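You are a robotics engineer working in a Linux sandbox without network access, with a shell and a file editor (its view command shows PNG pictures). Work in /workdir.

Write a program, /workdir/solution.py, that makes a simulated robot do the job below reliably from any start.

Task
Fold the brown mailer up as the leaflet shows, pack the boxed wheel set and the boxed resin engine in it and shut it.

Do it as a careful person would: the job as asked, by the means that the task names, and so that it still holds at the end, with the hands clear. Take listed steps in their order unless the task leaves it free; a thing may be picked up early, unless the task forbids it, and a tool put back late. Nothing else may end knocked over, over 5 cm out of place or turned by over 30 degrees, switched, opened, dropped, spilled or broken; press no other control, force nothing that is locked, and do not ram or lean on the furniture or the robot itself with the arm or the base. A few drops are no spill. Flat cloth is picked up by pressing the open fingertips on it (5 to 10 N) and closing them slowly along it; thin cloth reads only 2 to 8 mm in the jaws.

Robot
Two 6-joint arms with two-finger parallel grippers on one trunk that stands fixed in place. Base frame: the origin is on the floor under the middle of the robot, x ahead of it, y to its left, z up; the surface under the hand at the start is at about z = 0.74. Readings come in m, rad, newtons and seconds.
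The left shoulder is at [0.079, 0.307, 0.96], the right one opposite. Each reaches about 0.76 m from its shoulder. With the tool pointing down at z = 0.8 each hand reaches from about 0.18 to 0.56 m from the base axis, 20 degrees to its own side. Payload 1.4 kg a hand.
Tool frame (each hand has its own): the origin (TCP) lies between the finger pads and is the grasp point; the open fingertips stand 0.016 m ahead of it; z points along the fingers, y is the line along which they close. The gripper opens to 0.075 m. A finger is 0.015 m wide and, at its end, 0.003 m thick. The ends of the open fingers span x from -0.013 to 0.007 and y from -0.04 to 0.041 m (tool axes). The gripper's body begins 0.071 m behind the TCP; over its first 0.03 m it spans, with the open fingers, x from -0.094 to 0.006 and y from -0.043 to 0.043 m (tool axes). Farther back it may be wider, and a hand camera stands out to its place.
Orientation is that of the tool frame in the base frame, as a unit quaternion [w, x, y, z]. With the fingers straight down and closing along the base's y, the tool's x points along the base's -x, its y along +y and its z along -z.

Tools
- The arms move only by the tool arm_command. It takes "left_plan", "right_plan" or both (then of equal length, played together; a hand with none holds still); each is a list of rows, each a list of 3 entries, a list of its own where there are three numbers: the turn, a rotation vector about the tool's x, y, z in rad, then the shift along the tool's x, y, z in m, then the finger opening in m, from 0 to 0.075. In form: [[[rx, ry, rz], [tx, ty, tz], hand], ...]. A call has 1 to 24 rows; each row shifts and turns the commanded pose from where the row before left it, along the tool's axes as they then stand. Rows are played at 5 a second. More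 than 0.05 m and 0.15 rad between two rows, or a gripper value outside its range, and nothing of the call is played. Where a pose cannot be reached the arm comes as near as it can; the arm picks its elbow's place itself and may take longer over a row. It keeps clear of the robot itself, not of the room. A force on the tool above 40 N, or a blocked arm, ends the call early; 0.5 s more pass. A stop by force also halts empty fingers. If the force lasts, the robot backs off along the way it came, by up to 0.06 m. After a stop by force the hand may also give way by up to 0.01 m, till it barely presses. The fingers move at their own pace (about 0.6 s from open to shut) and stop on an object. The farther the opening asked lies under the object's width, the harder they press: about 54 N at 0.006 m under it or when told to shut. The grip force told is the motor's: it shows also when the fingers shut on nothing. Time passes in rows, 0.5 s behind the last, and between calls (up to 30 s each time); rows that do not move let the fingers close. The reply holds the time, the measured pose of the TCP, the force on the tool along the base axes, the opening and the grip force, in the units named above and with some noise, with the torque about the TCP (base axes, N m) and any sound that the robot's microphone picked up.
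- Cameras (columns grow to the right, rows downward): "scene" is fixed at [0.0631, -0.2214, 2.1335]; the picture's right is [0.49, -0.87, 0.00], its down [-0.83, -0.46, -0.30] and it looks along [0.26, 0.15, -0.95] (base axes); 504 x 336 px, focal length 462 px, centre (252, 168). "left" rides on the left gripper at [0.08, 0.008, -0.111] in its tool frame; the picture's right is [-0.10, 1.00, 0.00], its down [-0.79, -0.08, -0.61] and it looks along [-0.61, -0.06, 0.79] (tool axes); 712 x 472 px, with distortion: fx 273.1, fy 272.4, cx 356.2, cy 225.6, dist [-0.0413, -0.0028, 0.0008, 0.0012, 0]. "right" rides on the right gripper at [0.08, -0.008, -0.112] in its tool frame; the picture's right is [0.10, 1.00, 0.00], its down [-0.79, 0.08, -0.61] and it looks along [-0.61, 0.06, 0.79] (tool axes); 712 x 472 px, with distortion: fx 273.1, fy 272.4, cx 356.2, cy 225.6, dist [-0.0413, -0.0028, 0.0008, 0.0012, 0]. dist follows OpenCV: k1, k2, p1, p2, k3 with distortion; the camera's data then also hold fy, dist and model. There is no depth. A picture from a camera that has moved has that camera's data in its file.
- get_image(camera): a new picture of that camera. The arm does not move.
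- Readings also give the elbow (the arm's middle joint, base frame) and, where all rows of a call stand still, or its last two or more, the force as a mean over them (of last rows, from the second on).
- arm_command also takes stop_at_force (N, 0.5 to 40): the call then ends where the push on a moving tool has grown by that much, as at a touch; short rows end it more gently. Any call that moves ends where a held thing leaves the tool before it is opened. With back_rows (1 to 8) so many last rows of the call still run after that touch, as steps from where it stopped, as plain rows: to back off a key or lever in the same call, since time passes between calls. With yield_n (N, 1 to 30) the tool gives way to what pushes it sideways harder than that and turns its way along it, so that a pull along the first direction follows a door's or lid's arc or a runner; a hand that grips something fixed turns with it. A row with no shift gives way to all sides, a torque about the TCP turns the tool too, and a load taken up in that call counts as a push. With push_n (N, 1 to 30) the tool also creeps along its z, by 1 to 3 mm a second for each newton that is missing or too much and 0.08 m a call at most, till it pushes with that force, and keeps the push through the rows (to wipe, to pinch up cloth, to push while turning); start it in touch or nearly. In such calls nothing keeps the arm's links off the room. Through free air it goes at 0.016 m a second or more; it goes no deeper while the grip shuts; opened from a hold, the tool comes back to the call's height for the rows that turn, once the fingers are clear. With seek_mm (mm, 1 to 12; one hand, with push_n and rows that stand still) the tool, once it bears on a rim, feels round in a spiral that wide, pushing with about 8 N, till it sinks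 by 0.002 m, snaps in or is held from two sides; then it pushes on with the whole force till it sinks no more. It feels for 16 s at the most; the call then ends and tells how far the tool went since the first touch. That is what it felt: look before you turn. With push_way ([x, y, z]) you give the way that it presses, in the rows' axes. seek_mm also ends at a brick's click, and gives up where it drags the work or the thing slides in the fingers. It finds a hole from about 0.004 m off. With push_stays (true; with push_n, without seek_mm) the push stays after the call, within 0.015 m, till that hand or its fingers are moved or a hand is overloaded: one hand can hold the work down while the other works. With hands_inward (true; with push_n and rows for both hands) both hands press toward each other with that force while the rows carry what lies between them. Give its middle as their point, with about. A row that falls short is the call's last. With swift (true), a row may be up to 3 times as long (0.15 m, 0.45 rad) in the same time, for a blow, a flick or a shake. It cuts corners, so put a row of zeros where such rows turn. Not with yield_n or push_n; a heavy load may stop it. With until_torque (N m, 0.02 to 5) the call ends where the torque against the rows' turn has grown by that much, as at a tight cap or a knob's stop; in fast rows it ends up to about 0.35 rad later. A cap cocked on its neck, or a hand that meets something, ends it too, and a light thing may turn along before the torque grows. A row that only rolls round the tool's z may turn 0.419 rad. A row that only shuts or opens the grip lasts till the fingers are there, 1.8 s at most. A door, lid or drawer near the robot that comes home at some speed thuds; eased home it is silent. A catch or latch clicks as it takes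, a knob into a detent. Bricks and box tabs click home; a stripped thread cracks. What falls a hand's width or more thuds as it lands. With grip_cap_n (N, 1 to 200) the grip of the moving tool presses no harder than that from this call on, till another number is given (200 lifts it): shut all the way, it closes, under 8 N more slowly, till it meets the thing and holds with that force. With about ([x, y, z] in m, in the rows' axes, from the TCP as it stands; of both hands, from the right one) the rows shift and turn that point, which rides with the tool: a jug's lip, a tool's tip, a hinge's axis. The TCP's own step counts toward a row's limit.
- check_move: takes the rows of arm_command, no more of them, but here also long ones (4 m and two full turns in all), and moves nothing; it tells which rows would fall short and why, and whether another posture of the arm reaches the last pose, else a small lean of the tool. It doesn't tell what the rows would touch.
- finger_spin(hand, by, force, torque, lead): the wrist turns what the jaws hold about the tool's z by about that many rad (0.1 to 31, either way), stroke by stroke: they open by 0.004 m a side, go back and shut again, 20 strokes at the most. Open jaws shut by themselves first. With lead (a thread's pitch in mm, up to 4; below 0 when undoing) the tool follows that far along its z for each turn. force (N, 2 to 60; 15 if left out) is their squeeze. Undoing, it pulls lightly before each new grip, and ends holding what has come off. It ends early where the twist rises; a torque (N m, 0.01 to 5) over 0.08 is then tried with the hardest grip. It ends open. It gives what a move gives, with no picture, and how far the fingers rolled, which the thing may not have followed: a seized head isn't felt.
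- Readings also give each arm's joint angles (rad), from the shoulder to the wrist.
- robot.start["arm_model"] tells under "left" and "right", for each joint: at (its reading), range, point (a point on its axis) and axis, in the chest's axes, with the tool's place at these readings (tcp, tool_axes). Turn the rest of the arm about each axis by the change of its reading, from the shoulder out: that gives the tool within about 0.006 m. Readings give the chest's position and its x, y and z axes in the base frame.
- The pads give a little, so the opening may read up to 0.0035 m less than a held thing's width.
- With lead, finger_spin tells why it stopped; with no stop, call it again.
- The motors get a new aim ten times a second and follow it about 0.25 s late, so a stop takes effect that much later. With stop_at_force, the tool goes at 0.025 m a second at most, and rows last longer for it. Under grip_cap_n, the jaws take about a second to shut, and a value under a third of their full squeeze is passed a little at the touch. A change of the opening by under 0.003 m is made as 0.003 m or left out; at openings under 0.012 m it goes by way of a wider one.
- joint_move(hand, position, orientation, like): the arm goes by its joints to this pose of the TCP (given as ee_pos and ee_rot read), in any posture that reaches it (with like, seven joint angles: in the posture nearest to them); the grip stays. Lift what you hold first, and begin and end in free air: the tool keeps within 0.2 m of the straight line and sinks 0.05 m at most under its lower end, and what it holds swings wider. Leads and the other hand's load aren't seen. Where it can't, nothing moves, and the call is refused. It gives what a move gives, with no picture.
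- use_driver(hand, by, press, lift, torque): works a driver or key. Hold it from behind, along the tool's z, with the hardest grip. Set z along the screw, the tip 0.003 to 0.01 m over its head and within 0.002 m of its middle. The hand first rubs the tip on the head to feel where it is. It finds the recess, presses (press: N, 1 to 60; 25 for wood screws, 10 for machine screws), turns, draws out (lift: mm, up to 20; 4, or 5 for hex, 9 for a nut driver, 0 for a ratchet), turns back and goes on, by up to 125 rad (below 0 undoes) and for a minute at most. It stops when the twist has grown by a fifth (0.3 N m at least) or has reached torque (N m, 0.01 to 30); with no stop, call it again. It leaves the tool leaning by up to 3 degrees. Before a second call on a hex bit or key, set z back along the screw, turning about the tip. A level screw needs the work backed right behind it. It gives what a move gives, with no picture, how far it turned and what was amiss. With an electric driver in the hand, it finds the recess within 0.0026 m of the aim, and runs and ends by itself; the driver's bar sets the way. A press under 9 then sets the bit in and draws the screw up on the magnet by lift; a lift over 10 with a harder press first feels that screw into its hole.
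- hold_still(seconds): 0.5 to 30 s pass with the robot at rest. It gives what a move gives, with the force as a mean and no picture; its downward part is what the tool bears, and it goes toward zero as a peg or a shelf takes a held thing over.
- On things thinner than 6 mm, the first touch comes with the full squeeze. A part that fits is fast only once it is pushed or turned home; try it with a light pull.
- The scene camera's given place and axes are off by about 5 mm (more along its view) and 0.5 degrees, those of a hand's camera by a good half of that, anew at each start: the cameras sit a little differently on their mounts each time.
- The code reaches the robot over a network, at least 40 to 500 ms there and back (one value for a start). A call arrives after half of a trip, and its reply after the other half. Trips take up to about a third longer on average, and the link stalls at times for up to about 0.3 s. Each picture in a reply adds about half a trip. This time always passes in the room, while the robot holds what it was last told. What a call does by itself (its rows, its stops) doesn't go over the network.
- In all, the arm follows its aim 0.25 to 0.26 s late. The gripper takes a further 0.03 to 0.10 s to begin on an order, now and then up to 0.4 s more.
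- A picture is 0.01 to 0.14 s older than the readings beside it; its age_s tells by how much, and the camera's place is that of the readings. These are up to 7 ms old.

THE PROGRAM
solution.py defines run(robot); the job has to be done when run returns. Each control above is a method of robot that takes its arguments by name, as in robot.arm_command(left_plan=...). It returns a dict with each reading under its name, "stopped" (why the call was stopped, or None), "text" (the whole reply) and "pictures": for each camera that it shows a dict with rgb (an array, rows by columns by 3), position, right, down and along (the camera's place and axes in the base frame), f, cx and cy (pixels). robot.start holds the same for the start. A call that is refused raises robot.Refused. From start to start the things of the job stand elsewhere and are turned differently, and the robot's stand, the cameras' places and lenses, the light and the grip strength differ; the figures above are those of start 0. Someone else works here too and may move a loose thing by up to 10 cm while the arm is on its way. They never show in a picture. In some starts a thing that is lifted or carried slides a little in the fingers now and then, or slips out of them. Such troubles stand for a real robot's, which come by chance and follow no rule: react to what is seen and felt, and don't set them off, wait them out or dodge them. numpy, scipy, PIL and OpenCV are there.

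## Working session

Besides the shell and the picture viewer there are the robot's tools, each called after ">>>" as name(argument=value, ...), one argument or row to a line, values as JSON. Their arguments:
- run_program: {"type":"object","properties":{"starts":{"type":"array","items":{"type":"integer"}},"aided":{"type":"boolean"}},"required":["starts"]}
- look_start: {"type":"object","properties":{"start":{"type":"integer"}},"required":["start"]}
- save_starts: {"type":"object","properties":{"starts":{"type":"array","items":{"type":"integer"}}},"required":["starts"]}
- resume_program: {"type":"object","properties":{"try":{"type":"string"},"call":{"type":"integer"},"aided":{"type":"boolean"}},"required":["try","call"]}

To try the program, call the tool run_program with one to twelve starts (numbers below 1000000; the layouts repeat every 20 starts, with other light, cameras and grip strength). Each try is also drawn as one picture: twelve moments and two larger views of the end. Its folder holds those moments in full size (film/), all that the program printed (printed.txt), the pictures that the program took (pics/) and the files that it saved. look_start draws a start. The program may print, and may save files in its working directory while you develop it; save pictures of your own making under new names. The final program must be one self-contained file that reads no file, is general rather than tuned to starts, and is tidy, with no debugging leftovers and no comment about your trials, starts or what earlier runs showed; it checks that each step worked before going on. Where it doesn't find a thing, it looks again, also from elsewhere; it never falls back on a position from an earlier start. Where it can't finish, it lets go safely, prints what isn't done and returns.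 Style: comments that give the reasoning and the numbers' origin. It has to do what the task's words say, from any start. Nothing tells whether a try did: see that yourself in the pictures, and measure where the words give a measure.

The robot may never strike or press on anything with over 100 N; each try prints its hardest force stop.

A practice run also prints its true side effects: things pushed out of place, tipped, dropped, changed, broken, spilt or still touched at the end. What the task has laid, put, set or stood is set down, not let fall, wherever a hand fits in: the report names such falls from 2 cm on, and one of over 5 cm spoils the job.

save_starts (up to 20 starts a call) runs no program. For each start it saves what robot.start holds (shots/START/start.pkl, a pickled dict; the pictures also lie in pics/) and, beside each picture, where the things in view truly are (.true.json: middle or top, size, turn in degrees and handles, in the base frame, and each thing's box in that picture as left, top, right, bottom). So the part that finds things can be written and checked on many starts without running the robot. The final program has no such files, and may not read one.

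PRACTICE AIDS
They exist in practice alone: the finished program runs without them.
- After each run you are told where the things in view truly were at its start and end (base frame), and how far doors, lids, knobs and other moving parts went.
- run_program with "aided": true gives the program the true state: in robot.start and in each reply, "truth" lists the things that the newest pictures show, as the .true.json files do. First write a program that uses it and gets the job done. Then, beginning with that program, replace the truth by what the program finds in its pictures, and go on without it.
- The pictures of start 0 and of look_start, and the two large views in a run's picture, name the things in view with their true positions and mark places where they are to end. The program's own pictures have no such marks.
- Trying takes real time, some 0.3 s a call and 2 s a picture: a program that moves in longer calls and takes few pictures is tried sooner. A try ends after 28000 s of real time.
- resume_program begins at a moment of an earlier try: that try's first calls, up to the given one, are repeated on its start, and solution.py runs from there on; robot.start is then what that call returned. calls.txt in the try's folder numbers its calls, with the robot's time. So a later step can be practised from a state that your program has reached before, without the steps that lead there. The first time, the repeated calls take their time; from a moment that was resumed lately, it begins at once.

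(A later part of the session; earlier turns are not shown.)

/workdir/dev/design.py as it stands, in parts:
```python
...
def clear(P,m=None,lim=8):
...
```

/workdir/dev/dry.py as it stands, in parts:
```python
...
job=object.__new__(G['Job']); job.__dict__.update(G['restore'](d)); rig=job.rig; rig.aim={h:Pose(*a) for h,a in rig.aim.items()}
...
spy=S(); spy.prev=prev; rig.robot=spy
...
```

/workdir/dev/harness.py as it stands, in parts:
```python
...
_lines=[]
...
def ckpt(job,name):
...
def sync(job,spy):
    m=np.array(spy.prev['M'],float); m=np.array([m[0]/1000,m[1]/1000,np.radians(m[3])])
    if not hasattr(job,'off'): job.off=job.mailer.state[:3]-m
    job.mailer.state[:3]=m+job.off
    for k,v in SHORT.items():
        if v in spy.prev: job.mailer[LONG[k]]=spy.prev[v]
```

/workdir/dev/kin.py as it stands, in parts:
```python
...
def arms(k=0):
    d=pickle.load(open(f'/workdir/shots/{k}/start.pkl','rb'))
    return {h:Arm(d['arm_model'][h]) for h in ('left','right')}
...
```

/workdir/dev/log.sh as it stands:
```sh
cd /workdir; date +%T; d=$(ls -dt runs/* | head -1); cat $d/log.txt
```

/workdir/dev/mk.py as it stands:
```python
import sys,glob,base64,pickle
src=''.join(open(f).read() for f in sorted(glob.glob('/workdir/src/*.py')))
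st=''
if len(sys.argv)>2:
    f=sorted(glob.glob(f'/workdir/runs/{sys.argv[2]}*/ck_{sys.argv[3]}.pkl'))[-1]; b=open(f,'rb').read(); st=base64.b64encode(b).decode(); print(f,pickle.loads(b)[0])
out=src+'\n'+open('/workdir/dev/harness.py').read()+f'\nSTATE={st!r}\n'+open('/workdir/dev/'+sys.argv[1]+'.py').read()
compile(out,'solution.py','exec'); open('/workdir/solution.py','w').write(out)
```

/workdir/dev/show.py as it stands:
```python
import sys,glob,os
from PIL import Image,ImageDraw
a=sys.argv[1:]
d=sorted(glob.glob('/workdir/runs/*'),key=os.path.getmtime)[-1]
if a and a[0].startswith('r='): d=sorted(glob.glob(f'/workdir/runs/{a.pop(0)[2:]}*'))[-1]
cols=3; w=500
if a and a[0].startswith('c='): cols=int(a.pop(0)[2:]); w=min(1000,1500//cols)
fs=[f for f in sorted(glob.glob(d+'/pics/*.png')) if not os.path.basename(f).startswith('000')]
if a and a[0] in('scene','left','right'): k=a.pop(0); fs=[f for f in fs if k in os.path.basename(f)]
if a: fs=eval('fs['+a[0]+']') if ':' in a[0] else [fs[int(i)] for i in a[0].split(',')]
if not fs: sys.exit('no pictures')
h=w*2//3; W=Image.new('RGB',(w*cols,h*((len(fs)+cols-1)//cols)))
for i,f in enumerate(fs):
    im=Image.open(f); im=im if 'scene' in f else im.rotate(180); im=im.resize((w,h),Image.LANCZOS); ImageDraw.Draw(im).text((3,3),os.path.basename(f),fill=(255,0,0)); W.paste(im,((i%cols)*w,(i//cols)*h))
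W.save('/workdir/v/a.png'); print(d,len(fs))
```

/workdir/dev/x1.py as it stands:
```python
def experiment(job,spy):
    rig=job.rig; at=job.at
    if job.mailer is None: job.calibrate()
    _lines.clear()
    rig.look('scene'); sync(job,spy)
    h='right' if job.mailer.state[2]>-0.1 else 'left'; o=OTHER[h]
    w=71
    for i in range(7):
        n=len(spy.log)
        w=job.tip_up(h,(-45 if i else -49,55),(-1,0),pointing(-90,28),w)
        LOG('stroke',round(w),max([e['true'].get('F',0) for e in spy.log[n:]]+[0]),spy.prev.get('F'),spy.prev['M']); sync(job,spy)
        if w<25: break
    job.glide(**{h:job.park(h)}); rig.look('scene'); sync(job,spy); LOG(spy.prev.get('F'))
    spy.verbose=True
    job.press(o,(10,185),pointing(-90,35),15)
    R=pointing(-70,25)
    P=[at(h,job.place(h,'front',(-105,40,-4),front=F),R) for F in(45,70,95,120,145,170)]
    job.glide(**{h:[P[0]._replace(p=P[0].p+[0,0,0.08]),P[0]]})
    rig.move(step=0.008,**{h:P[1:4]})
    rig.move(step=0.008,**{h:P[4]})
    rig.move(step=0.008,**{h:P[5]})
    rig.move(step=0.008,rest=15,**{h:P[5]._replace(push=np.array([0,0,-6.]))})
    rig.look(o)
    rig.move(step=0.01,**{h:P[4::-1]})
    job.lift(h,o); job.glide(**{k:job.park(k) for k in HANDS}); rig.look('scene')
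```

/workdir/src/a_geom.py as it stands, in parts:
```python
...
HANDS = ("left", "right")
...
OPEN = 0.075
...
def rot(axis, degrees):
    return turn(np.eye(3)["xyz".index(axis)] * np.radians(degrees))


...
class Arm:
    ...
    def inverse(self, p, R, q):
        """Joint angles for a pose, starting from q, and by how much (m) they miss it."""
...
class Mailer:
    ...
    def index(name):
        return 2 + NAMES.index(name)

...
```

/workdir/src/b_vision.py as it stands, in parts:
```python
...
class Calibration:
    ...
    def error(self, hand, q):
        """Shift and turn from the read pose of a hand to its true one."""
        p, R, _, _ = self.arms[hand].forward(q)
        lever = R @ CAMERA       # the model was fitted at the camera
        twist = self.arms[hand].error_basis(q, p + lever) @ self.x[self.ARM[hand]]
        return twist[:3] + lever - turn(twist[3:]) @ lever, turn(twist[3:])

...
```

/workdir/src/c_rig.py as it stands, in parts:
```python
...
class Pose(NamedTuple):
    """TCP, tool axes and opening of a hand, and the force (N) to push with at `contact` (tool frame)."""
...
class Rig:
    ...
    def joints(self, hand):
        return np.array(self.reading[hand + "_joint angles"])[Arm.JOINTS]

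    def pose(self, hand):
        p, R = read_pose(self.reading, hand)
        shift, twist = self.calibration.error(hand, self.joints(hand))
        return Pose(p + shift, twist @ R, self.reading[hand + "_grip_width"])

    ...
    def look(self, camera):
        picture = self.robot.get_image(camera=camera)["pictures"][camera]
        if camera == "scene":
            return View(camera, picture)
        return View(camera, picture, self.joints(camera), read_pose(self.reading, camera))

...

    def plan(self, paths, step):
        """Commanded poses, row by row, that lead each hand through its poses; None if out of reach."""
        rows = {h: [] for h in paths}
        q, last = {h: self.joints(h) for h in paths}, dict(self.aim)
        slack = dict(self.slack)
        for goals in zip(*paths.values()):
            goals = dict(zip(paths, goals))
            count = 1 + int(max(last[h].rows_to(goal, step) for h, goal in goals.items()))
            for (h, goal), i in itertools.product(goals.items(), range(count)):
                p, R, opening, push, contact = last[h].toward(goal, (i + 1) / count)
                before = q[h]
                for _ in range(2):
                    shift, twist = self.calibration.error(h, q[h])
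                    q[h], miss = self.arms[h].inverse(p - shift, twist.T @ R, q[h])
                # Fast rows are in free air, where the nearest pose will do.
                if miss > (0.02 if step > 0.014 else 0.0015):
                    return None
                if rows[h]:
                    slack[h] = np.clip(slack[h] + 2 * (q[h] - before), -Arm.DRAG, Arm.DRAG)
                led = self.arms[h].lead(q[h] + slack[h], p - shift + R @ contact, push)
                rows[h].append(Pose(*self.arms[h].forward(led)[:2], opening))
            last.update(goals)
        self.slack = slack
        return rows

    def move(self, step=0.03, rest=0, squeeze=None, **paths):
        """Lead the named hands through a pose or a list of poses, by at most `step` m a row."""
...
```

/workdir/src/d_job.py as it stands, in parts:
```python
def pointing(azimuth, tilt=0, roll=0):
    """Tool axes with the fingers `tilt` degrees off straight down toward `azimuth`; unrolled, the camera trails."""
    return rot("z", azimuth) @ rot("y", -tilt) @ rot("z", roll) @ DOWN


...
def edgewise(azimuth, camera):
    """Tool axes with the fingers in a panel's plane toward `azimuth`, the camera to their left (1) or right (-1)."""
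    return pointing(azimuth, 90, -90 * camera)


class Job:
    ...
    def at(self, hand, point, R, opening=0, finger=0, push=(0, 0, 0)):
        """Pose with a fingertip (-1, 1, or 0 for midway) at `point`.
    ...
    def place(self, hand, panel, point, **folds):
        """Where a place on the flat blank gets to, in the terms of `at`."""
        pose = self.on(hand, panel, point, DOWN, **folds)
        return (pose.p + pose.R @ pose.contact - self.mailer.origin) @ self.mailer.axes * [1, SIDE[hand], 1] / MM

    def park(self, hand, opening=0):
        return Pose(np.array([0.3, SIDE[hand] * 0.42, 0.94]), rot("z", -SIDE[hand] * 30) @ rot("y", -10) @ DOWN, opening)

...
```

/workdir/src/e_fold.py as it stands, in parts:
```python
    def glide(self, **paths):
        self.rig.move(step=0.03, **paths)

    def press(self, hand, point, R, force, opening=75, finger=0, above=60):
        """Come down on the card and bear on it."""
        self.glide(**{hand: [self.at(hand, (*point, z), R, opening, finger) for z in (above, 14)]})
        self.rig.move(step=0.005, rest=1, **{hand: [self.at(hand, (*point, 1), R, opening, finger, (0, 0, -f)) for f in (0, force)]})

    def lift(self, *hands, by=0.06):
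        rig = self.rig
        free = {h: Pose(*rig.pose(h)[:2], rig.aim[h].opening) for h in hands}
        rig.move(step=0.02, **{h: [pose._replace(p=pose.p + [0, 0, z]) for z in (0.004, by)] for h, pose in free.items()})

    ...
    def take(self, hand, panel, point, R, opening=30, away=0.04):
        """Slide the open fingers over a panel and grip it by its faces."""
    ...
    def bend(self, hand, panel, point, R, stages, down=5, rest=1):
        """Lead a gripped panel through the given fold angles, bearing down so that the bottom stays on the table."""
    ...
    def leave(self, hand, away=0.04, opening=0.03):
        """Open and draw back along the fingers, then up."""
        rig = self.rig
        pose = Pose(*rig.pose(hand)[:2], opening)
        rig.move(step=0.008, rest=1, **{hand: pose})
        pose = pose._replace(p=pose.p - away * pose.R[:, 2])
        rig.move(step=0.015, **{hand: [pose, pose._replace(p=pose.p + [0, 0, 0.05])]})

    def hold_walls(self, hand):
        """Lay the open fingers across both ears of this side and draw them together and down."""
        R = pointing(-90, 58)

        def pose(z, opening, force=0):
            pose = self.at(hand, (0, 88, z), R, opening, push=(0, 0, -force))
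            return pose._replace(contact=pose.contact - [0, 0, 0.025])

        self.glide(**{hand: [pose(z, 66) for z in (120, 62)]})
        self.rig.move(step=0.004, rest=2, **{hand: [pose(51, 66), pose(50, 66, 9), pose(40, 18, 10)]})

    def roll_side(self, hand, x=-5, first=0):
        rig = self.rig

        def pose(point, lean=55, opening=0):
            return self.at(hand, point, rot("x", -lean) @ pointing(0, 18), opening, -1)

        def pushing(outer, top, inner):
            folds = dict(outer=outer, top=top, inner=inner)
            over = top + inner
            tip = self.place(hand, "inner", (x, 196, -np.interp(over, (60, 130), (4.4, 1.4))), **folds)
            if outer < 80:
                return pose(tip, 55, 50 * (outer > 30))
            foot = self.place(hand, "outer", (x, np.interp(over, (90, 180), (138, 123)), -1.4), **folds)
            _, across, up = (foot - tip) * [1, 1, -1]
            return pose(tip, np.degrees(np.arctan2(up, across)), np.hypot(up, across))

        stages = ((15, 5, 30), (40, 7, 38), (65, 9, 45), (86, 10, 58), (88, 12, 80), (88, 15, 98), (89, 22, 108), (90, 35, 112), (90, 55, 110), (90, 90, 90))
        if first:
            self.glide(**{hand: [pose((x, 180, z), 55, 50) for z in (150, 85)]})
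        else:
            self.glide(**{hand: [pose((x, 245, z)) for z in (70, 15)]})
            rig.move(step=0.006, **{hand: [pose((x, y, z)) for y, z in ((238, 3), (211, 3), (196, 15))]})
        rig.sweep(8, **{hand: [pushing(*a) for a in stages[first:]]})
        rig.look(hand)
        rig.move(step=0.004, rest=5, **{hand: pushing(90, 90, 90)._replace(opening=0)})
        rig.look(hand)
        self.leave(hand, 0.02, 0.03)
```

>>> run_program(
  starts=[1,36,23],
  aided=true,
)

```text
start 1: the program ran to its end; ended at 64 s after 36 calls; force stops 0; side effects: swap mailer is still touched; swap mailer front is still touched; picture: runs/045_start1/film.png
truly, at the start (base frame, m): brown mailer middle [0.407, -0.007, 0.741], turned -82.0 degrees; boxed wheel set middle [0.63, 0.296, 0.749], turned 58.0 degrees; brown mailer inside top [0.411, -0.006, 0.743], turned -82.0 degrees; boxed resin engine middle [0.651, -0.251, 0.749], turned -89.0 degrees; brown mailer right inner wall middle [0.434, -0.199, 0.741], turned to 0.0 degrees (shut 90.0, open 0.0); brown mailer left inner wall middle [0.381, 0.185, 0.741], turned to 0.0 degrees (shut 90.0, open 0.0); folded blue t-shirt middle [0.66, 0.703, 0.771], turned -89.0 degrees; brown mailer right wall top middle [0.429, -0.165, 0.741], turned to 0.0 degrees (shut 90.0, open 0.0); folded blue t-shirt middle [0.663, 0.707, 0.75], turned -91.0 degrees; brown mailer right front ear middle [0.337, -0.133, 0.741], turned to -0.0 degrees (shut 90.0, open 0.0); brown mailer left wall top middle [0.385, 0.152, 0.741], turned to 0.0 degrees (shut 90.0, open 0.0); brown mailer right outer wall middle [0.424, -0.131, 0.741], turned to -0.0 degrees (shut 90.0, open 0.0)
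truly, at the end (base frame, m): brown mailer middle [0.407, -0.007, 0.741], turned -82.0 degrees; boxed wheel set middle [0.63, 0.296, 0.749], turned 58.0 degrees; brown mailer inside top [0.411, -0.006, 0.743], turned -82.0 degrees; boxed resin engine middle [0.651, -0.251, 0.749], turned -89.0 degrees; brown mailer right front ear middle [0.337, -0.133, 0.744], turned to 0.0 degrees (shut 90.0, open 0.0); brown mailer front wall middle [0.32, -0.019, 0.744], turned to 4.2 degrees (shut 90.0, open 0.0); brown mailer right outer wall middle [0.424, -0.131, 0.742], turned to 0.0 degrees (shut 90.0, open 0.0); brown mailer right wall top middle [0.429, -0.165, 0.742], turned to -0.0 degrees (shut 90.0, open 0.0); brown mailer right inner wall middle [0.433, -0.199, 0.742], turned to -0.0 degrees (shut 90.0, open 0.0); brown mailer left front ear middle [0.305, 0.095, 0.744], turned to 0.0 degrees (shut 90.0, open 0.0); brown mailer right back ear middle [0.508, -0.109, 0.742], turned to 0.0 degrees (shut 90.0, open 0.0); brown mailer back wall middle [0.494, 0.005, 0.742], turned to 0.0 degrees (shut 90.0, open 0.0); brown mailer left outer wall middle [0.39, 0.117, 0.742], turned to 0.0 degrees (shut 90.0, open 0.0); brown mailer left wall top middle [0.385, 0.151, 0.742], turned to -0.0 degrees (shut 90.0, open 0.0); brown mailer left back ear middle [0.477, 0.119, 0.742], turned to 0.0 degrees (shut 90.0, open 0.0); brown mailer right lid wing middle [0.594, -0.087, 0.742], turned to 0.0 degrees (shut 90.0, open 0.0)
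truly, parts that move: brown mailer right inner wall turns from 90 (shut) to 0 (open) degrees: 0 at the start, 0 to 0 on the way, -0 at the end; brown mailer left inner wall turns from 90 (shut) to 0 (open) degrees: 0 at the start, 0 to 0 on the way, 0 at the end; brown mailer right wall top turns from 90 (shut) to 0 (open) degrees: 0 at the start, 0 to 0 on the way, -0 at the end; brown mailer right front ear turns from 90 (shut) to 0 (open) degrees: -0 at the start, -0 to -0 on the way, 0 at the end; brown mailer left wall top turns from 90 (shut) to 0 (open) degrees: 0 at the start, 0 to 0 on the way, -0 at the end; brown mailer right outer wall turns from 90 (shut) to 0 (open) degrees: -0 at the start, -0 to -0 on the way, 0 at the end; brown mailer left front ear turns from 90 (shut) to 0 (open) degrees: -0 at the start, -0 to -0 on the way, 0 at the end; brown mailer left outer wall turns from 90 (shut) to 0 (open) degrees: -0 at the start, -0 to -0 on the way, 0 at the end
EXC

start 36: the program ran to its end; ended at 130 s after 61 calls; force stops 0; side effects: swap mailer is still touched; swap mailer front is still touched; picture: runs/045_start36/film.png
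truly, at the start (base frame, m): brown mailer middle [0.39, -0.045, 0.741], turned -90.0 degrees; boxed wheel set middle [0.571, 0.188, 0.749], turned -130.0 degrees; brown mailer inside top [0.394, -0.045, 0.743], turned -90.0 degrees; boxed resin engine middle [0.573, -0.282, 0.749], turned -49.0 degrees; brown mailer right inner wall middle [0.39, -0.24, 0.741], turned to 0.0 degrees (shut 90.0, open 0.0); brown mailer right wall top middle [0.39, -0.205, 0.741], turned to 0.0 degrees (shut 90.0, open 0.0); brown mailer right front ear middle [0.303, -0.161, 0.741], turned to -0.0 degrees (shut 90.0, open 0.0); brown mailer left inner wall middle [0.389, 0.149, 0.741], turned to 0.0 degrees (shut 90.0, open 0.0); folded blue t-shirt middle [0.56, 0.653, 0.771], turned -89.0 degrees; brown mailer right outer wall middle [0.39, -0.17, 0.741], turned to -0.0 degrees (shut 90.0, open 0.0); folded blue t-shirt middle [0.563, 0.657, 0.75], turned -91.0 degrees; brown mailer left wall top middle [0.389, 0.114, 0.741], turned to 0.0 degrees (shut 90.0, open 0.0)
truly, at the end (base frame, m): brown mailer middle [0.393, -0.045, 0.741], turned -89.0 degrees; boxed wheel set middle [0.571, 0.188, 0.749], turned -130.0 degrees; brown mailer inside top [0.397, -0.045, 0.743], turned -89.0 degrees; boxed resin engine middle [0.573, -0.282, 0.749], turned -49.0 degrees; brown mailer right front ear middle [0.34, -0.162, 0.772], turned to 0.0 degrees (shut 90.0, open 0.0); brown mailer front wall middle [0.338, -0.047, 0.773], turned to 91.9 degrees (shut 90.0, open 0.0); brown mailer right outer wall middle [0.396, -0.17, 0.742], turned to 0.1 degrees (shut 90.0, open 0.0); brown mailer right wall top middle [0.397, -0.205, 0.742], turned to -0.0 degrees (shut 90.0, open 0.0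); brown mailer right inner wall middle [0.398, -0.239, 0.742], turned to -0.0 degrees (shut 90.0, open 0.0); brown mailer right back ear middle [0.482, -0.158, 0.742], turned to 0.0 degrees (shut 90.0, open 0.0); brown mailer back wall middle [0.481, -0.043, 0.742], turned to -0.0 degrees (shut 90.0, open 0.0); brown mailer left front ear middle [0.335, 0.068, 0.772], turned to 0.0 degrees (shut 90.0, open 0.0); brown mailer left outer wall middle [0.39, 0.08, 0.742], turned to 0.0 degrees (shut 90.0, open 0.0); brown mailer left back ear middle [0.477, 0.072, 0.742], turned to 0.0 degrees (shut 90.0, open 0.0); brown mailer left wall top middle [0.389, 0.115, 0.742], turned to -0.0 degrees (shut 90.0, open 0.0); brown mailer right lid wing middle [0.57, -0.146, 0.742], turned to 0.0 degrees (shut 90.0, open 0.0)
truly, parts that move: brown mailer right inner wall turns from 90 (shut) to 0 (open) degrees: 0 at the start, 0 to 0 on the way, -0 at the end; brown mailer right wall top turns from 90 (shut) to 0 (open) degrees: 0 at the start, 0 to 0 on the way, -0 at the end; brown mailer right front ear turns from 90 (shut) to 0 (open) degrees: -0 at the start, -0 to -0 on the way, 0 at the end; brown mailer left inner wall turns from 90 (shut) to 0 (open) degrees: 0 at the start, 0 to 0 on the way, 0 at the end; brown mailer right outer wall turns from 90 (shut) to 0 (open) degrees: -0 at the start, -0 to 0.1 on the way, 0.1 at the end; brown mailer left wall top turns from 90 (shut) to 0 (open) degrees: 0 at the start, 0 to 0 on the way, -0 at the end; brown mailer left front ear turns from 90 (shut) to 0 (open) degrees: -0 at the start, -0 to -0 on the way, 0 at the end; brown mailer left outer wall turns from 90 (shut) to 0 (open) degrees: -0 at the start, -0 to 0.1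 on the way, 0 at the end
EXC

start 23: the program ran to its end; ended at 72 s after 36 calls; force stops 0; side effects: swap mailer is still touched; swap mailer front is still touched; picture: runs/045_start23/film.png
truly, at the start (base frame, m): brown mailer middle [0.384, -0.044, 0.741], turned -118.0 degrees; boxed wheel set middle [0.58, 0.222, 0.749], turned -167.0 degrees; brown mailer inside top [0.387, -0.046, 0.743], turned -118.0 degrees; boxed resin engine middle [0.573, -0.329, 0.749], turned 27.0 degrees; brown mailer right inner wall middle [0.293, -0.216, 0.741], turned to 0.0 degrees (shut 90.0, open 0.0); brown mailer right wall top middle [0.309, -0.186, 0.741], turned to 0.0 degrees (shut 90.0, open 0.0); brown mailer left front ear middle [0.361, 0.098, 0.741], turned to -0.0 degrees (shut 90.0, open 0.0); brown mailer right back ear middle [0.407, -0.186, 0.741], turned to 0.0 degrees (shut 90.0, open 0.0); brown mailer right lid wing middle [0.489, -0.219, 0.741], turned to 0.0 degrees (shut 90.0, open 0.0); brown mailer left inner wall middle [0.474, 0.128, 0.741], turned to 0.0 degrees (shut 90.0, open 0.0); folded blue t-shirt middle [0.61, 0.653, 0.771], turned -89.0 degrees; brown mailer right outer wall middle [0.325, -0.155, 0.741], turned to -0.0 degrees (shut 90.0, open 0.0)
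truly, at the end (base frame, m): brown mailer middle [0.383, -0.044, 0.741], turned -118.0 degrees; boxed wheel set middle [0.58, 0.222, 0.749], turned -167.0 degrees; brown mailer inside top [0.386, -0.045, 0.743], turned -118.0 degrees; boxed resin engine middle [0.573, -0.329, 0.749], turned 27.0 degrees; brown mailer left front ear middle [0.36, 0.098, 0.743], turned to 0.0 degrees (shut 90.0, open 0.0); brown mailer front wall middle [0.305, -0.003, 0.743], turned to 3.3 degrees (shut 90.0, open 0.0); brown mailer left outer wall middle [0.441, 0.067, 0.742], turned to 0.0 degrees (shut 90.0, open 0.0); brown mailer left wall top middle [0.457, 0.098, 0.742], turned to -0.0 degrees (shut 90.0, open 0.0); brown mailer left inner wall middle [0.473, 0.128, 0.742], turned to -0.0 degrees (shut 90.0, open 0.0); brown mailer right front ear middle [0.253, -0.105, 0.743], turned to 0.0 degrees (shut 90.0, open 0.0); brown mailer left back ear middle [0.513, 0.018, 0.742], turned to 0.0 degrees (shut 90.0, open 0.0); brown mailer back wall middle [0.461, -0.085, 0.741], turned to -0.0 degrees (shut 90.0, open 0.0); brown mailer right outer wall middle [0.325, -0.154, 0.742], turned to 0.0 degrees (shut 90.0, open 0.0); brown mailer right wall top middle [0.309, -0.185, 0.742], turned to 0.0 degrees (shut 90.0, open 0.0); brown mailer right back ear middle [0.406, -0.186, 0.742], turned to 0.0 degrees (shut 90.0, open 0.0); brown mailer left lid wing middle [0.587, -0.032, 0.742], turned to 0.0 degrees (shut 90.0, open 0.0)
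truly, parts that move: brown mailer right inner wall turns from 90 (shut) to 0 (open) degrees: 0 at the start, 0 to 0 on the way, 0 at the end; brown mailer right wall top turns from 90 (shut) to 0 (open) degrees: 0 at the start, 0 to 0 on the way, 0 at the end; brown mailer left front ear turns from 90 (shut) to 0 (open) degrees: -0 at the start, -0 to -0 on the way, 0 at the end; brown mailer right back ear turns from 90 (shut) to 0 (open) degrees: 0 at the start, 0 to 0 on the way, 0 at the end; brown mailer right lid wing turns from 90 (shut) to 0 (open) degrees: 0 at the start, 0 to 0 on the way, 0 at the end; brown mailer left inner wall turns from 90 (shut) to 0 (open) degrees: 0 at the start, 0 to 0 on the way, -0 at the end; brown mailer right outer wall turns from 90 (shut) to 0 (open) degrees: -0 at the start, -0 to -0 on the way, 0 at the end; brown mailer right front ear turns from 90 (shut) to 0 (open) degrees: -0 at the start, -0 to -0 on the way, 0 at the end
EXC
```

```bash
cd /workdir; for d in $(ls -d runs/* | tail -3); do echo $d; cat $d/log.txt; done
```

```text
runs/045_start1
[('experiment', 'w=job.tip_up(h,(-45 if i else -49,55),(-1,0),pointing(-90,28'), ('tip_up', 'rig.move(step=0.008, rest=15 if felt < 25 else 3, **{hand: p'), ('move', 'raise Trouble("a pose is out of reach")')] Trouble('a pose is out of reach')
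CKPT end 36
runs/045_start23
[('experiment', 'w=job.tip_up(h,(-45 if i else -49,55),(-1,0),pointing(-90,28'), ('tip_up', 'rig.move(step=0.008, rest=15 if felt < 25 else 3, **{hand: p'), ('move', 'raise Trouble("a pose is out of reach")')] Trouble('a pose is out of reach')
CKPT end 36
runs/045_start36
stroke 69 7 7 (388, -46, 1, 0, 0)
stroke 72 19 16 (392, -46, 1, 0, 0)
stroke 68 67 30 (394, -46, 1, 1, 0)
[('experiment', 'w=job.tip_up(h,(-45 if i else -49,55),(-1,0),pointing(-90,28'), ('tip_up', 'rig.move(step=0.008, rest=15 if felt < 25 else 3, **{hand: p'), ('move', 'raise Trouble("a pose is out of reach")')] Trouble('a pose is out of reach')
CKPT end 61
```

```bash
cd /workdir && python3 - <<'E'
import re
s=open('src/e_fold.py').read()
s=s.replace("""        rig.move(step=0.008, rest=15 if felt < 25 else 3,""","""        while lean > 10 and not rig.reaches(hand, pose(lean + 2, felt, 15)):
            lean -= 3
        rig.move(step=0.008, rest=15 if felt < 25 else 3,""")
open('src/e_fold.py','w').write(s)
s=open('src/c_rig.py').read()
s=s.replace("""    def plan(self, paths, step):""","""    def solve(self, hand, pose, q):
        \"\"\"The joint angles near q that truly put the hand at a pose, and by how much (m) they miss it.\"\"\"
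        for _ in range(2):
            shift, twist = self.calibration.error(hand, q)
            q, miss = self.arms[hand].inverse(pose.p - shift, twist.T @ pose.R, q)
        return q, miss

    def reaches(self, hand, pose):
        return self.solve(hand, pose, self.joints(hand))[1] < 0.001

    def plan(self, paths, step):""")
open('src/c_rig.py','w').write(s)
s=open('dev/x1.py').read()
s=s.replace("    _lines.clear()\n","    _lines.clear()\n    rig.move(step=0.01,squeeze=200,right=Pose(*rig.pose('right')[:2],OPEN)); job.lift('right'); job.glide(right=job.park('right'))\n")
open('dev/x1.py','w').write(s)
E
mv runs/045_start23 runs/0450_start23; mv runs/045_start36 runs/0450_start36; ls runs | tail -4; sed -i 's#runs/{sys.argv\[2\]}\*/ck#runs/{sys.argv[2]}{"" if "_" in sys.argv[2] else "_*"}/ck#' dev/mk.py; mv runs/0450_start23 runs/045_start23; mv runs/0450_start36 runs/045_start36; python3 dev/mk.py x1 045_start1 end && python3 dev/dry.py | head
```

```text
044_start16
0450_start23
0450_start36
045_start1
/workdir/runs/045_start1/ck_end.pkl 36
dry ok, 152 s
```

>>> resume_program(
  try="045_start1",
  call=36,
  aided=true,
)

```text
start 1: the program ran to its end; ended at 188 s after 59 calls; force stops 0; side effects: none; picture: runs/046_start1/film.png
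truly, at the start (base frame, m): brown mailer middle [0.407, -0.007, 0.741], turned -82.0 degrees; boxed wheel set middle [0.63, 0.296, 0.749], turned 58.0 degrees; brown mailer inside top [0.411, -0.006, 0.743], turned -82.0 degrees; boxed resin engine middle [0.651, -0.251, 0.749], turned -89.0 degrees; brown mailer right inner wall middle [0.434, -0.199, 0.741], turned to 0.0 degrees (shut 90.0, open 0.0); brown mailer left inner wall middle [0.381, 0.185, 0.741], turned to 0.0 degrees (shut 90.0, open 0.0); folded blue t-shirt middle [0.66, 0.703, 0.771], turned -89.0 degrees; brown mailer right wall top middle [0.429, -0.165, 0.741], turned to 0.0 degrees (shut 90.0, open 0.0); folded blue t-shirt middle [0.663, 0.707, 0.75], turned -91.0 degrees; brown mailer right front ear middle [0.337, -0.133, 0.741], turned to -0.0 degrees (shut 90.0, open 0.0); brown mailer left wall top middle [0.385, 0.152, 0.741], turned to 0.0 degrees (shut 90.0, open 0.0); brown mailer right outer wall middle [0.424, -0.131, 0.741], turned to -0.0 degrees (shut 90.0, open 0.0)
truly, at the end (base frame, m): brown mailer middle [0.412, -0.007, 0.742], turned -82.0 degrees; boxed wheel set middle [0.63, 0.296, 0.749], turned 58.0 degrees; brown mailer inside top [0.416, -0.006, 0.743], turned -82.0 degrees; boxed resin engine middle [0.651, -0.251, 0.749], turned -89.0 degrees; brown mailer left inner wall middle [0.383, 0.185, 0.742], turned to 0.1 degrees (shut 90.0, open 0.0); brown mailer right inner wall middle [0.44, -0.199, 0.742], turned to -0.0 degrees (shut 90.0, open 0.0); brown mailer right front ear middle [0.368, -0.129, 0.771], turned to -1.6 degrees (shut 90.0, open 0.0); brown mailer left wall top middle [0.388, 0.151, 0.742], turned to -0.1 degrees (shut 90.0, open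 0.0); brown mailer right wall top middle [0.435, -0.165, 0.742], turned to -0.0 degrees (shut 90.0, open 0.0); brown mailer left front ear middle [0.335, 0.098, 0.771], turned to -1.6 degrees (shut 90.0, open 0.0); brown mailer right outer wall middle [0.43, -0.13, 0.742], turned to 0.0 degrees (shut 90.0, open 0.0); brown mailer left outer wall middle [0.393, 0.117, 0.742], turned to 0.0 degrees (shut 90.0, open 0.0); brown mailer left back ear middle [0.481, 0.12, 0.742], turned to 0.0 degrees (shut 90.0, open 0.0); brown mailer right back ear middle [0.514, -0.108, 0.742], turned to 0.0 degrees (shut 90.0, open 0.0); brown mailer front wall middle [0.352, -0.016, 0.772], turned to 83.1 degrees (shut 90.0, open 0.0); brown mailer left lid wing middle [0.569, 0.123, 0.742], turned to 0.0 degrees (shut 90.0, open 0.0)
truly, parts that move: brown mailer right inner wall turns from 90 (shut) to 0 (open) degrees: 0 at the start, 0 to 0 on the way, -0 at the end; brown mailer left inner wall turns from 90 (shut) to 0 (open) degrees: 0 at the start, 0 to 0.2 on the way, 0.1 at the end; brown mailer right wall top turns from 90 (shut) to 0 (open) degrees: 0 at the start, 0 to 0 on the way, -0 at the end; brown mailer right front ear turns from 90 (shut) to 0 (open) degrees: -0 at the start, -14.7 to -0 on the way, -1.6 at the end; brown mailer left wall top turns from 90 (shut) to 0 (open) degrees: 0 at the start, -0.1 to 0 on the way, -0.1 at the end; brown mailer right outer wall turns from 90 (shut) to 0 (open) degrees: -0 at the start, -0 to 0.1 on the way, 0 at the end; brown mailer left front ear turns from 90 (shut) to 0 (open) degrees: -0 at the start, -14.7 to -0 on the way, -1.6 at the end; brown mailer left outer wall turns from 90 (shut) to 0 (open) degrees: -0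 at the start, -0 to -0 on the way, 0 at the end
```

```bash
cd /workdir && sh dev/log.sh
```

```text
14:49:26
stroke 68 5 4 (408, -7, 1, 8, 0)
stroke 73 15 15 (409, -7, 0, 8, 0)
stroke 65 58 25 (411, -6, 1, 8, 0)
stroke 65 68 31 (411, -7, 1, 8, 0)
stroke 8 126 70 (412, -7, 1, 8, 0)
70
84  L -29,185,13|46,185,13 F-0.1,0.1,0.7 g75/0  
85  L -29,187,1|46,186,1 F-0.2,-0.6,-15.0 g75/0  
86  R -98,41,33 F0.1,0.0,-0.6  
87  R -50,41,44 F1.5,0.2,-0.9 F=106 
88  R -32,41,34 F2.2,-0.2,-2.6 F=129 
89  R -27,40,27 F4.6,-2.2,-9.8 M=(412,-7,0,8,0) F=139 rfe=-3 lfe=-3 
90  R -26,41,23 F3.9,-1.8,-14.0 F=144 rfe=-15 lfe=-15 
91 pic left  
92  R -96,41,34 F0.6,-0.4,-1.5 M=(412,-7,1,8,0) F=83 rfe=-2 lfe=-2 
93  L -30,185,61|45,184,61 F-0.2,0.4,0.3 g75/0 R -97,42,94 F-0.2,0.2,0.1  
94  L -59,437,183 F-0.0,-0.2,0.3 R -173,396,183 F-0.1,0.1,0.9  
95 pic scene  
CKPT end 95
```

```bash
cd /workdir && python3 - <<'E'
s=open('src/e_fold.py').read()
a=s.index("    def hold_walls"); b=s.index("    def roll_side")
s=s[:a]+'''    def hold_walls(self, hand):
        """Take both ears of this side in one grip and draw them down, which stands the walls upright."""
        rig = self.rig

        def pose(y, z, opening, force=0):
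            return self.at(hand, (11, y, z), pointing(0, 35), opening, push=(0, 0, -force))

        self.glide(**{hand: [pose(110, z, 70) for z in (130, 80)]})
        rig.move(step=0.01, **{hand: [pose(110, 12, 70), pose(90, 12, 14)]})
        rig.look(hand)
        rig.move(step=0.004, rest=6, squeeze=4, **{hand: pose(90, 12, 0)})
        rig.move(step=0.003, rest=2, **{hand: pose(90, 1, 0, 10)})
        rig.move(step=0.003, rest=2, squeeze=200, **{hand: pose(90, 1, 0, 10)})

'''+s[b:]
open('src/e_fold.py','w').write(s)
E
cat > dev/x1.py <<'E'
def experiment(job,spy):
    rig=job.rig; at=job.at
    spy.verbose=True
    sync(job,spy)
    job.hold_walls('right'); rig.look('right'); sync(job,spy); ckpt(job,'held')
    job.roll_side('left')
    job.leave('right',0.01,0.05); job.lift('right'); job.glide(**{k:job.park(k) for k in HANDS})
    rig.look('scene')
E
python3 dev/mk.py x1 041 end && python3 dev/dry.py | head
```

```text
/workdir/runs/041_start16/ck_end.pkl 190
near r:rfe:-3(u-1@52) job.hold_walls('right'); rig.look('right'); sync(j
near r:rfe:-1(u-1@57) job.hold_walls('right'); rig.look('right'); sync(j
near r:rfe:-5(u-1@69) job.hold_walls('right'); rig.look('right'); sync(j
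body 11 gap 99 rig.move(step=0.003, rest=2, **{hand: pose(90, 1,  < job.hold_walls('right'); rig.look('right'); sync(j
body 11 gap 99 rig.move(step=0.003, rest=2, squeeze=200, **{hand: < job.hold_walls('right'); rig.look('right'); sync(j
near r:F:-11(palm@98) r:rfe:-9(palm@94) job.leave('right',0.01,0.05); job.lift('right'); j
body 7 gap 99 rig.move(step=0.008, rest=1, **{hand: pose}) < job.leave('right',0.01,0.05); job.lift('right'); j
body 2 gap 99 rig.move(step=0.015, **{hand: [pose, pose._replace < job.leave('right',0.01,0.05); job.lift('right'); j
body 9 gap 88 rig.move(step=0.02, **{h: [pose._replace(p=pose.p  < job.leave('right',0.01,0.05); job.lift('right'); j
dry ok, 47 s
```

```bash
cd /workdir && sed -i 's/(11, y, z), pointing(0, 35)/(3, y, z), pointing(0, 25)/; s/rig.move(step=0.003, rest=2, \*\*{hand: pose(90, 1, 0, 10)})/rig.move(step=0.003, rest=2, **{hand: pose(90, 1, 0, 4)})/' src/e_fold.py && python3 dev/mk.py x1 041 end && python3 dev/dry.py | grep -v near | head
```

```text
/workdir/runs/041_start16/ck_end.pkl 190
body 18 gap 98 rig.move(step=0.015, **{hand: [pose, pose._replace < job.leave('right',0.01,0.05); job.lift('right'); j
dry ok, 47 s
```

>>> resume_program(
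  try="041_start16",
  call=190,
  aided=true,
)

```text
start 16: the program ran to its end; ended at 486 s after 29 calls; force stops 0; side effects: none; picture: runs/047_start16/film.png
truly, at the start (base frame, m): brown mailer middle [0.39, -0.045, 0.741], turned -90.0 degrees; boxed wheel set middle [0.571, 0.189, 0.749], turned -130.0 degrees; brown mailer inside top [0.394, -0.045, 0.743], turned -90.0 degrees; boxed resin engine middle [0.573, -0.282, 0.749], turned -49.0 degrees; brown mailer right inner wall middle [0.39, -0.239, 0.741], turned to 0.0 degrees (shut 90.0, open 0.0); brown mailer right wall top middle [0.39, -0.205, 0.741], turned to 0.0 degrees (shut 90.0, open 0.0); brown mailer right front ear middle [0.303, -0.16, 0.741], turned to -0.0 degrees (shut 90.0, open 0.0); brown mailer left inner wall middle [0.389, 0.149, 0.741], turned to 0.0 degrees (shut 90.0, open 0.0); folded blue t-shirt middle [0.56, 0.653, 0.771], turned -89.0 degrees; brown mailer right outer wall middle [0.39, -0.17, 0.741], turned to -0.0 degrees (shut 90.0, open 0.0); folded blue t-shirt middle [0.563, 0.657, 0.75], turned -91.0 degrees; brown mailer left wall top middle [0.389, 0.115, 0.741], turned to 0.0 degrees (shut 90.0, open 0.0)
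truly, at the end (base frame, m): brown mailer middle [0.352, -0.049, 0.741], turned -90.0 degrees; boxed wheel set middle [0.571, 0.189, 0.749], turned -130.0 degrees; brown mailer inside top [0.356, -0.049, 0.743], turned -90.0 degrees; boxed resin engine middle [0.573, -0.282, 0.749], turned -49.0 degrees; brown mailer right inner wall middle [0.353, -0.242, 0.749], turned to 13.8 degrees (shut 90.0, open 0.0); brown mailer right wall top middle [0.352, -0.209, 0.742], turned to -0.3 degrees (shut 90.0, open 0.0); brown mailer right front ear middle [0.308, -0.155, 0.775], turned to 51.3 degrees (shut 90.0, open 0.0); brown mailer right lid wing middle [0.436, -0.154, 0.857], turned to 0.2 degrees (shut 90.0, open 0.0); brown mailer right outer wall middle [0.352, -0.174, 0.742], turned to 0.0 degrees (shut 90.0, open 0.0); brown mailer right back ear middle [0.393, -0.149, 0.776], turned to 64.7 degrees (shut 90.0, open 0.0); brown mailer left inner wall middle [0.35, 0.132, 0.767], turned to 55.2 degrees (shut 90.0, open 0.0); brown mailer left wall top middle [0.351, 0.111, 0.742], turned to -0.9 degrees (shut 90.0, open 0.0); folded blue t-shirt middle [0.56, 0.653, 0.771], turned -89.0 degrees; brown mailer left lid wing middle [0.439, 0.056, 0.855], turned to -11.5 degrees (shut 90.0, open 0.0); brown mailer tuck flap middle [0.455, -0.048, 0.936], turned to 0.2 degrees (shut 90.0, open 0.0); brown mailer left outer wall middle [0.351, 0.076, 0.742], turned to 0.1 degrees (shut 90.0, open 0.0)
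truly, parts that move: brown mailer right inner wall turns from 90 (shut) to 0 (open) degrees: 0 at the start, 0 to 13.8 on the way, 13.8 at the end; brown mailer right wall top turns from 90 (shut) to 0 (open) degrees: 0 at the start, -1.5 to 0 on the way, -0.3 at the end; brown mailer right front ear turns from 90 (shut) to 0 (open) degrees: -0 at the start, -0 to 64.5 on the way, 51.3 at the end; brown mailer left inner wall turns from 90 (shut) to 0 (open) degrees: 0 at the start, 0 to 92.8 on the way, 55.2 at the end; brown mailer right outer wall turns from 90 (shut) to 0 (open) degrees: -0 at the start, -0 to 0.5 on the way, 0 at the end; brown mailer left wall top turns from 90 (shut) to 0 (open) degrees: 0 at the start, -0.9 to 13.2 on the way, -0.9 at the end; brown mailer right lid wing turns from 90 (shut) to 0 (open) degrees: 0.2 at the start, 0.2 to 0.2 on the way, 0.2 at the end; brown mailer right back ear turns from 90 (shut) to 0 (open) degrees: 64.7 at the start, 64.7 to 87.4 on the way, 64.7 at the end
```

```bash
cd /workdir && sh dev/log.sh; python3 dev/show.py c=3
```

```text
15:00:44
191  R 1,77,78|0,147,78 F-0.6,0.2,1.3 g70/0  
192  R 2,86,11|2,100,11 F-0.5,-0.3,0.8 g14/0 M=(344,-49,0,2,0) rbe=71 B=76 F=78 
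193 pic right  
194  R 3,91,11 F-0.5,0.0,1.0 g2/27 M=(348,-53,1,1,0) rbe=85 rt=-1 F=76 
195  R 2,90,3 F0.3,-0.0,-6.2 g2/27 M=(350,-53,1,1,0) rbe=87 rfe=57 B=84 
196  R 1,90,1 F-0.1,0.0,-10.5 g2/27 M=(350,-53,0,1,0) rfe=56 B=86 
197 pic right  
CKPT held 197
198  L -2,246,16 F1.6,-2.6,-1.4  
199  L -5,196,15 F0.7,-1.1,-0.0 M=(350,-53,1,1,0) li=31 lt=3 lo=3 
200  L -4,185,41 F0.5,-0.4,0.9 li=34 lt=5 lo=13 
201  L -3,154,81|-3,183,40 F0.6,-1.7,0.6 g50/0 li=53 lt=6 lo=5 
202  L 4,108,102|5,137,61 F0.1,-2.0,0.3 g50/0 li=93 lt=13 lo=14 
203  L -5,64,95|-4,91,53 F0.5,-0.1,0.4 g50/0 M=(350,-54,0,1,0) lo=0 li=56 lt=-1 
204  L 1,58,79|2,92,51 F0.1,-0.1,0.5 g44/0 li=55 
205  L -2,60,65|-2,93,46 F0.3,-0.6,-0.5 g38/0  
206  L -3,63,52|-2,93,41 F0.0,-0.4,-0.3 g32/0  
207  L -4,68,44|-3,93,37 F0.1,-0.2,-0.3 g25/0  
208  L -3,77,37|-3,93,34 F0.2,-0.2,-0.4 g17/0  
209  L -4,83,32|-4,93,31 F-0.1,-0.0,-0.2 g10/0  
210 pic left  
211  L -4,89,32 F0.1,-0.3,-0.3  
212 pic left  
213  L -4,74,33|-4,104,32 F0.3,-0.5,-0.8 g30/0  
214  L -8,74,101|-8,104,100 F-0.1,-0.2,-0.0 g30/0 L=-2 
215  R -3,73,2|-3,123,3 F-0.0,-0.9,-1.7 g50/0 M=(352,-49,0,0,0) rfe=51 rbe=65 rt=0 B=77 L=-1 
216  R -8,71,62|-7,122,62 F0.2,-0.5,-1.7 g50/0  
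217  R -8,72,124|-7,122,124 F0.3,-0.2,-1.1 g50/0  
218  L -48,476,184 F0.1,-0.1,-0.6 R -67,364,181 F-0.1,-0.2,1.6  
219 pic scene  
CKPT end 219
/workdir/runs/047_start16 6
```

View /workdir/v/a.png

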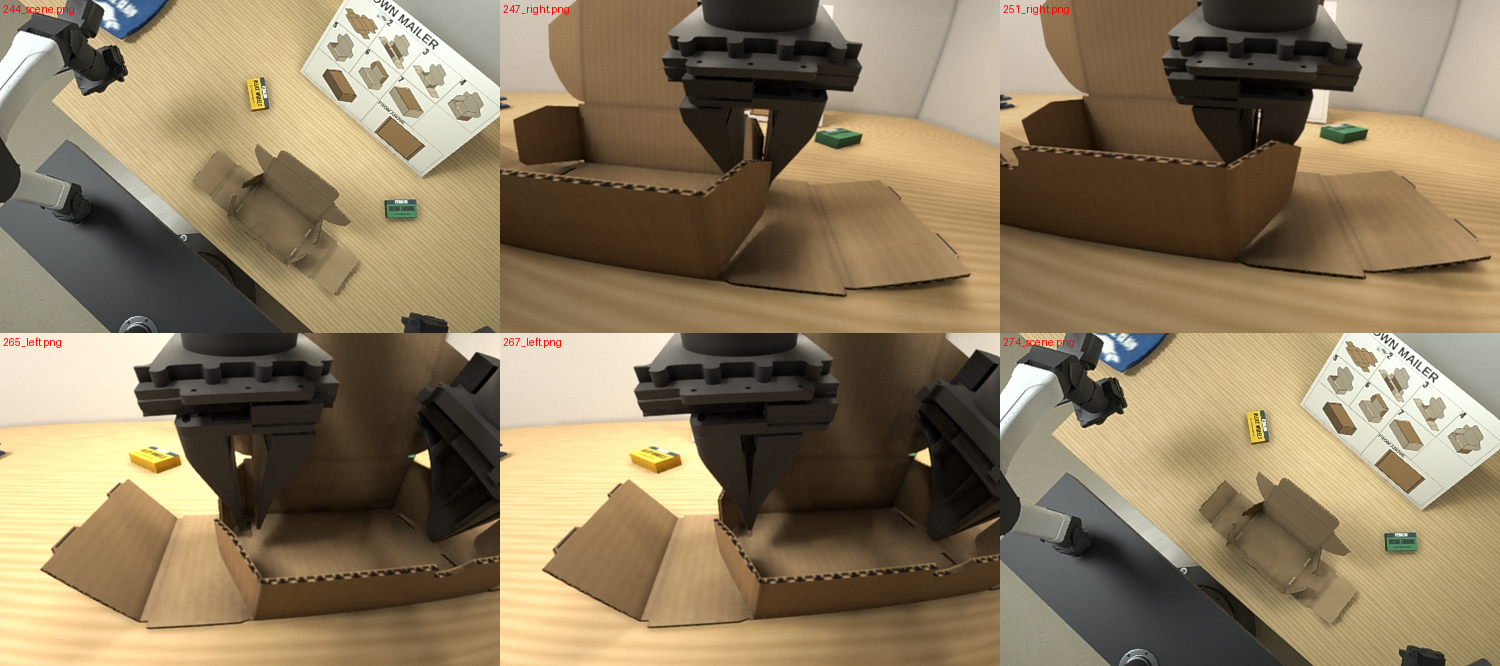

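```bash
cd /workdir && python3 - <<'E'
s=open('src/e_fold.py').read()
a=s.index("    def hold_walls")
s=s[:a]+'''    def side_pose(self, hand, tip, lean=55, opening=0, force=0):
        return self.at(hand, tip, rot("x", -lean) @ pointing(0, 18), opening, -1, (0, 0, -force))

    def pinching(self, hand, outer, top, inner, force=0, x=-5):
        folds = dict(outer=outer, top=top, inner=inner)
        over = top + inner
        tip = self.place(hand, "inner", (x, 196, -np.interp(over, (60, 130), (4.4, 1.4))), **folds)
        if outer < 80:
            return self.side_pose(hand, tip, 55, 50 * (outer > 30))
        foot = self.place(hand, "outer", (x, np.interp(over, (90, 180), (138, 123)), -1.4), **folds)
        _, across, up = (foot - tip) * [1, 1, -1]
        return self.side_pose(hand, tip, np.degrees(np.arctan2(up, across)), np.hypot(up, across), force)

    def erect(self, hand, wall):
        grip = {"front": ("front ear", (-90, 122), edgewise(-8, -1)), "back": ("back ear", (90, 127), edgewise(-138, -1))}[wall]
        self.take(hand, *grip, 45, 0.045)
        self.bend(hand, *grip, [{wall: 90, wall + "_ear": 88}], down=5)
'''
open('src/e_fold.py','w').write(s)
E
cat > dev/x1.py <<'E'
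def experiment(job,spy):
    rig=job.rig; at=job.at; h,o='left','right'
    spy.verbose=True
    sync(job,spy)
    job.press(o,(0,52),pointing(-90,25),15,60,above=130)
    job.glide(**{h:[job.side_pose(h,(-5,180,z),55,50) for z in(150,85)]})
    rig.move(step=0.01,**{h:[job.pinching(h,*a) for a in((65,9,45),(86,10,58),(88,10,72,1.5))]})
    rig.move(step=0.006,**{h:job.pinching(h,88,10,86,3)})
    job.lift(o,by=0.12); sync(job,spy)
    ckpt(job,'raised')
    job.erect(o,'front'); job.leave(o,0.03,0.04); sync(job,spy)
    job.erect(o,'back'); rig.look(h); sync(job,spy)
    ckpt(job,'erect')
    for a in((88,15,98,4),(89,22,108,4),(90,35,112,4),(90,55,110,3),(90,90,90,2)):
        rig.move(step=0.005,**{h:job.pinching(h,*a)})
    rig.move(step=0.004,rest=5,**{h:job.pinching(h,90,90,90,2)._replace(opening=0)})
    rig.look(h)
    job.leave(h,0.02,0.03); job.leave(o,0.03,0.04); job.glide(**{k:job.park(k) for k in HANDS})
    rig.look('scene')
E
python3 dev/mk.py x1 042 left && python3 dev/dry.py | head
```

```text
/workdir/runs/042_start16/ck_left.pkl 209
near l:li:-1(f+1@46) rig.move(step=0.01,**{h:[job.pinching(h,*a) for a 
near r:rbe:-1(f-1@42) job.erect(o,'front'); job.leave(o,0.03,0.04); sync
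near r:rw:-1(u-1@70) *{hand: pose}) < self.take(hand, *grip, 45, 0.045)
near r:rw:5(u-1@70) =200, **{hand: < self.take(hand, *grip, 45, 0.045)
near l:lw:3(u-1@74) self.bend(hand, *grip, [{wall: 90, wall + "_ear": 
near l:L:4(u-1@64) l:li:-1(f+1@46) l:lw:-1(u-1@74) rig.move(step=0.005,**{h:job.pinching(h,*a)})
near l:L:-3(palm@88) l:T:1(palm@95) l:li:-7(u+1@75) l:lw:-3(u-1@75) rig.move(step=0.005,**{h:job.pinching(h,*a)})
near l:L:-4(palm@89) l:T:0(palm@102) l:li:-10(u+1@77) l:lw:-4(palm@90) rig.move(step=0.005,**{h:job.pinching(h,*a)})
near l:L:-4(palm@91) l:T:2(palm@106) l:li:-5(u+1@83) l:lw:-4(palm@90) rig.move(step=0.005,**{h:job.pinching(h,*a)})
near l:L:-4(palm@89) l:T:4(palm@114) l:li:-0(palm@86) l:lw:-4(palm@90) rig.move(step=0.005,**{h:job.pinching(h,*a)})
```

```bash
cd /workdir && sed -i 's/@ pointing(0, 18), opening, -1, (0/@ pointing(0, 24), opening, -1, (0/; s/edgewise(-138, -1)/edgewise(-130, -1)/; s/self.take(hand, \*grip, 45, 0.045)/self.take(hand, *grip, 40, 0.045)/' src/e_fold.py; python3 dev/mk.py x1 042 left && python3 dev/dry.py | cut -c1-110 | head
```

```text
/workdir/runs/042_start16/ck_left.pkl 209
near l:li:-1(f+1@46) rig.move(step=0.01,**{h:[job.pinching(h,*a) for a 
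near l:li:-1(f+1@46) r:rbe:-1(f-1@42) job.erect(o,'front'); job.leave(o,0.03,0.04); sync
near l:li:-1(f+1@46) job.erect(o,'front'); job.leave(o,0.03,0.04); sync
body 16 gap 99 self.rig.move(step=0.01, rest=rest, **{hand: path} < self.bend(hand, *grip, [{wall: 90, wall + 
near l:li:-7(u+1@72) rig.move(step=0.005,**{h:job.pinching(h,*a)})
near l:li:-10(u+1@78) rig.move(step=0.005,**{h:job.pinching(h,*a)})
near l:li:-5(u+1@81) rig.move(step=0.005,**{h:job.pinching(h,*a)})
near l:li:-3(palm@88) rig.move(step=0.005,**{h:job.pinching(h,*a)})
near l:li:-7(palm@92) job.leave(h,0.02,0.03); job.leave(o,0.03,0.04); jo
near r:F:-7(u+1@72) r:rfe:4(u+1@64) job.leave(h,0.02,0.03); job.leave(o,0.03,0.04); jo
```

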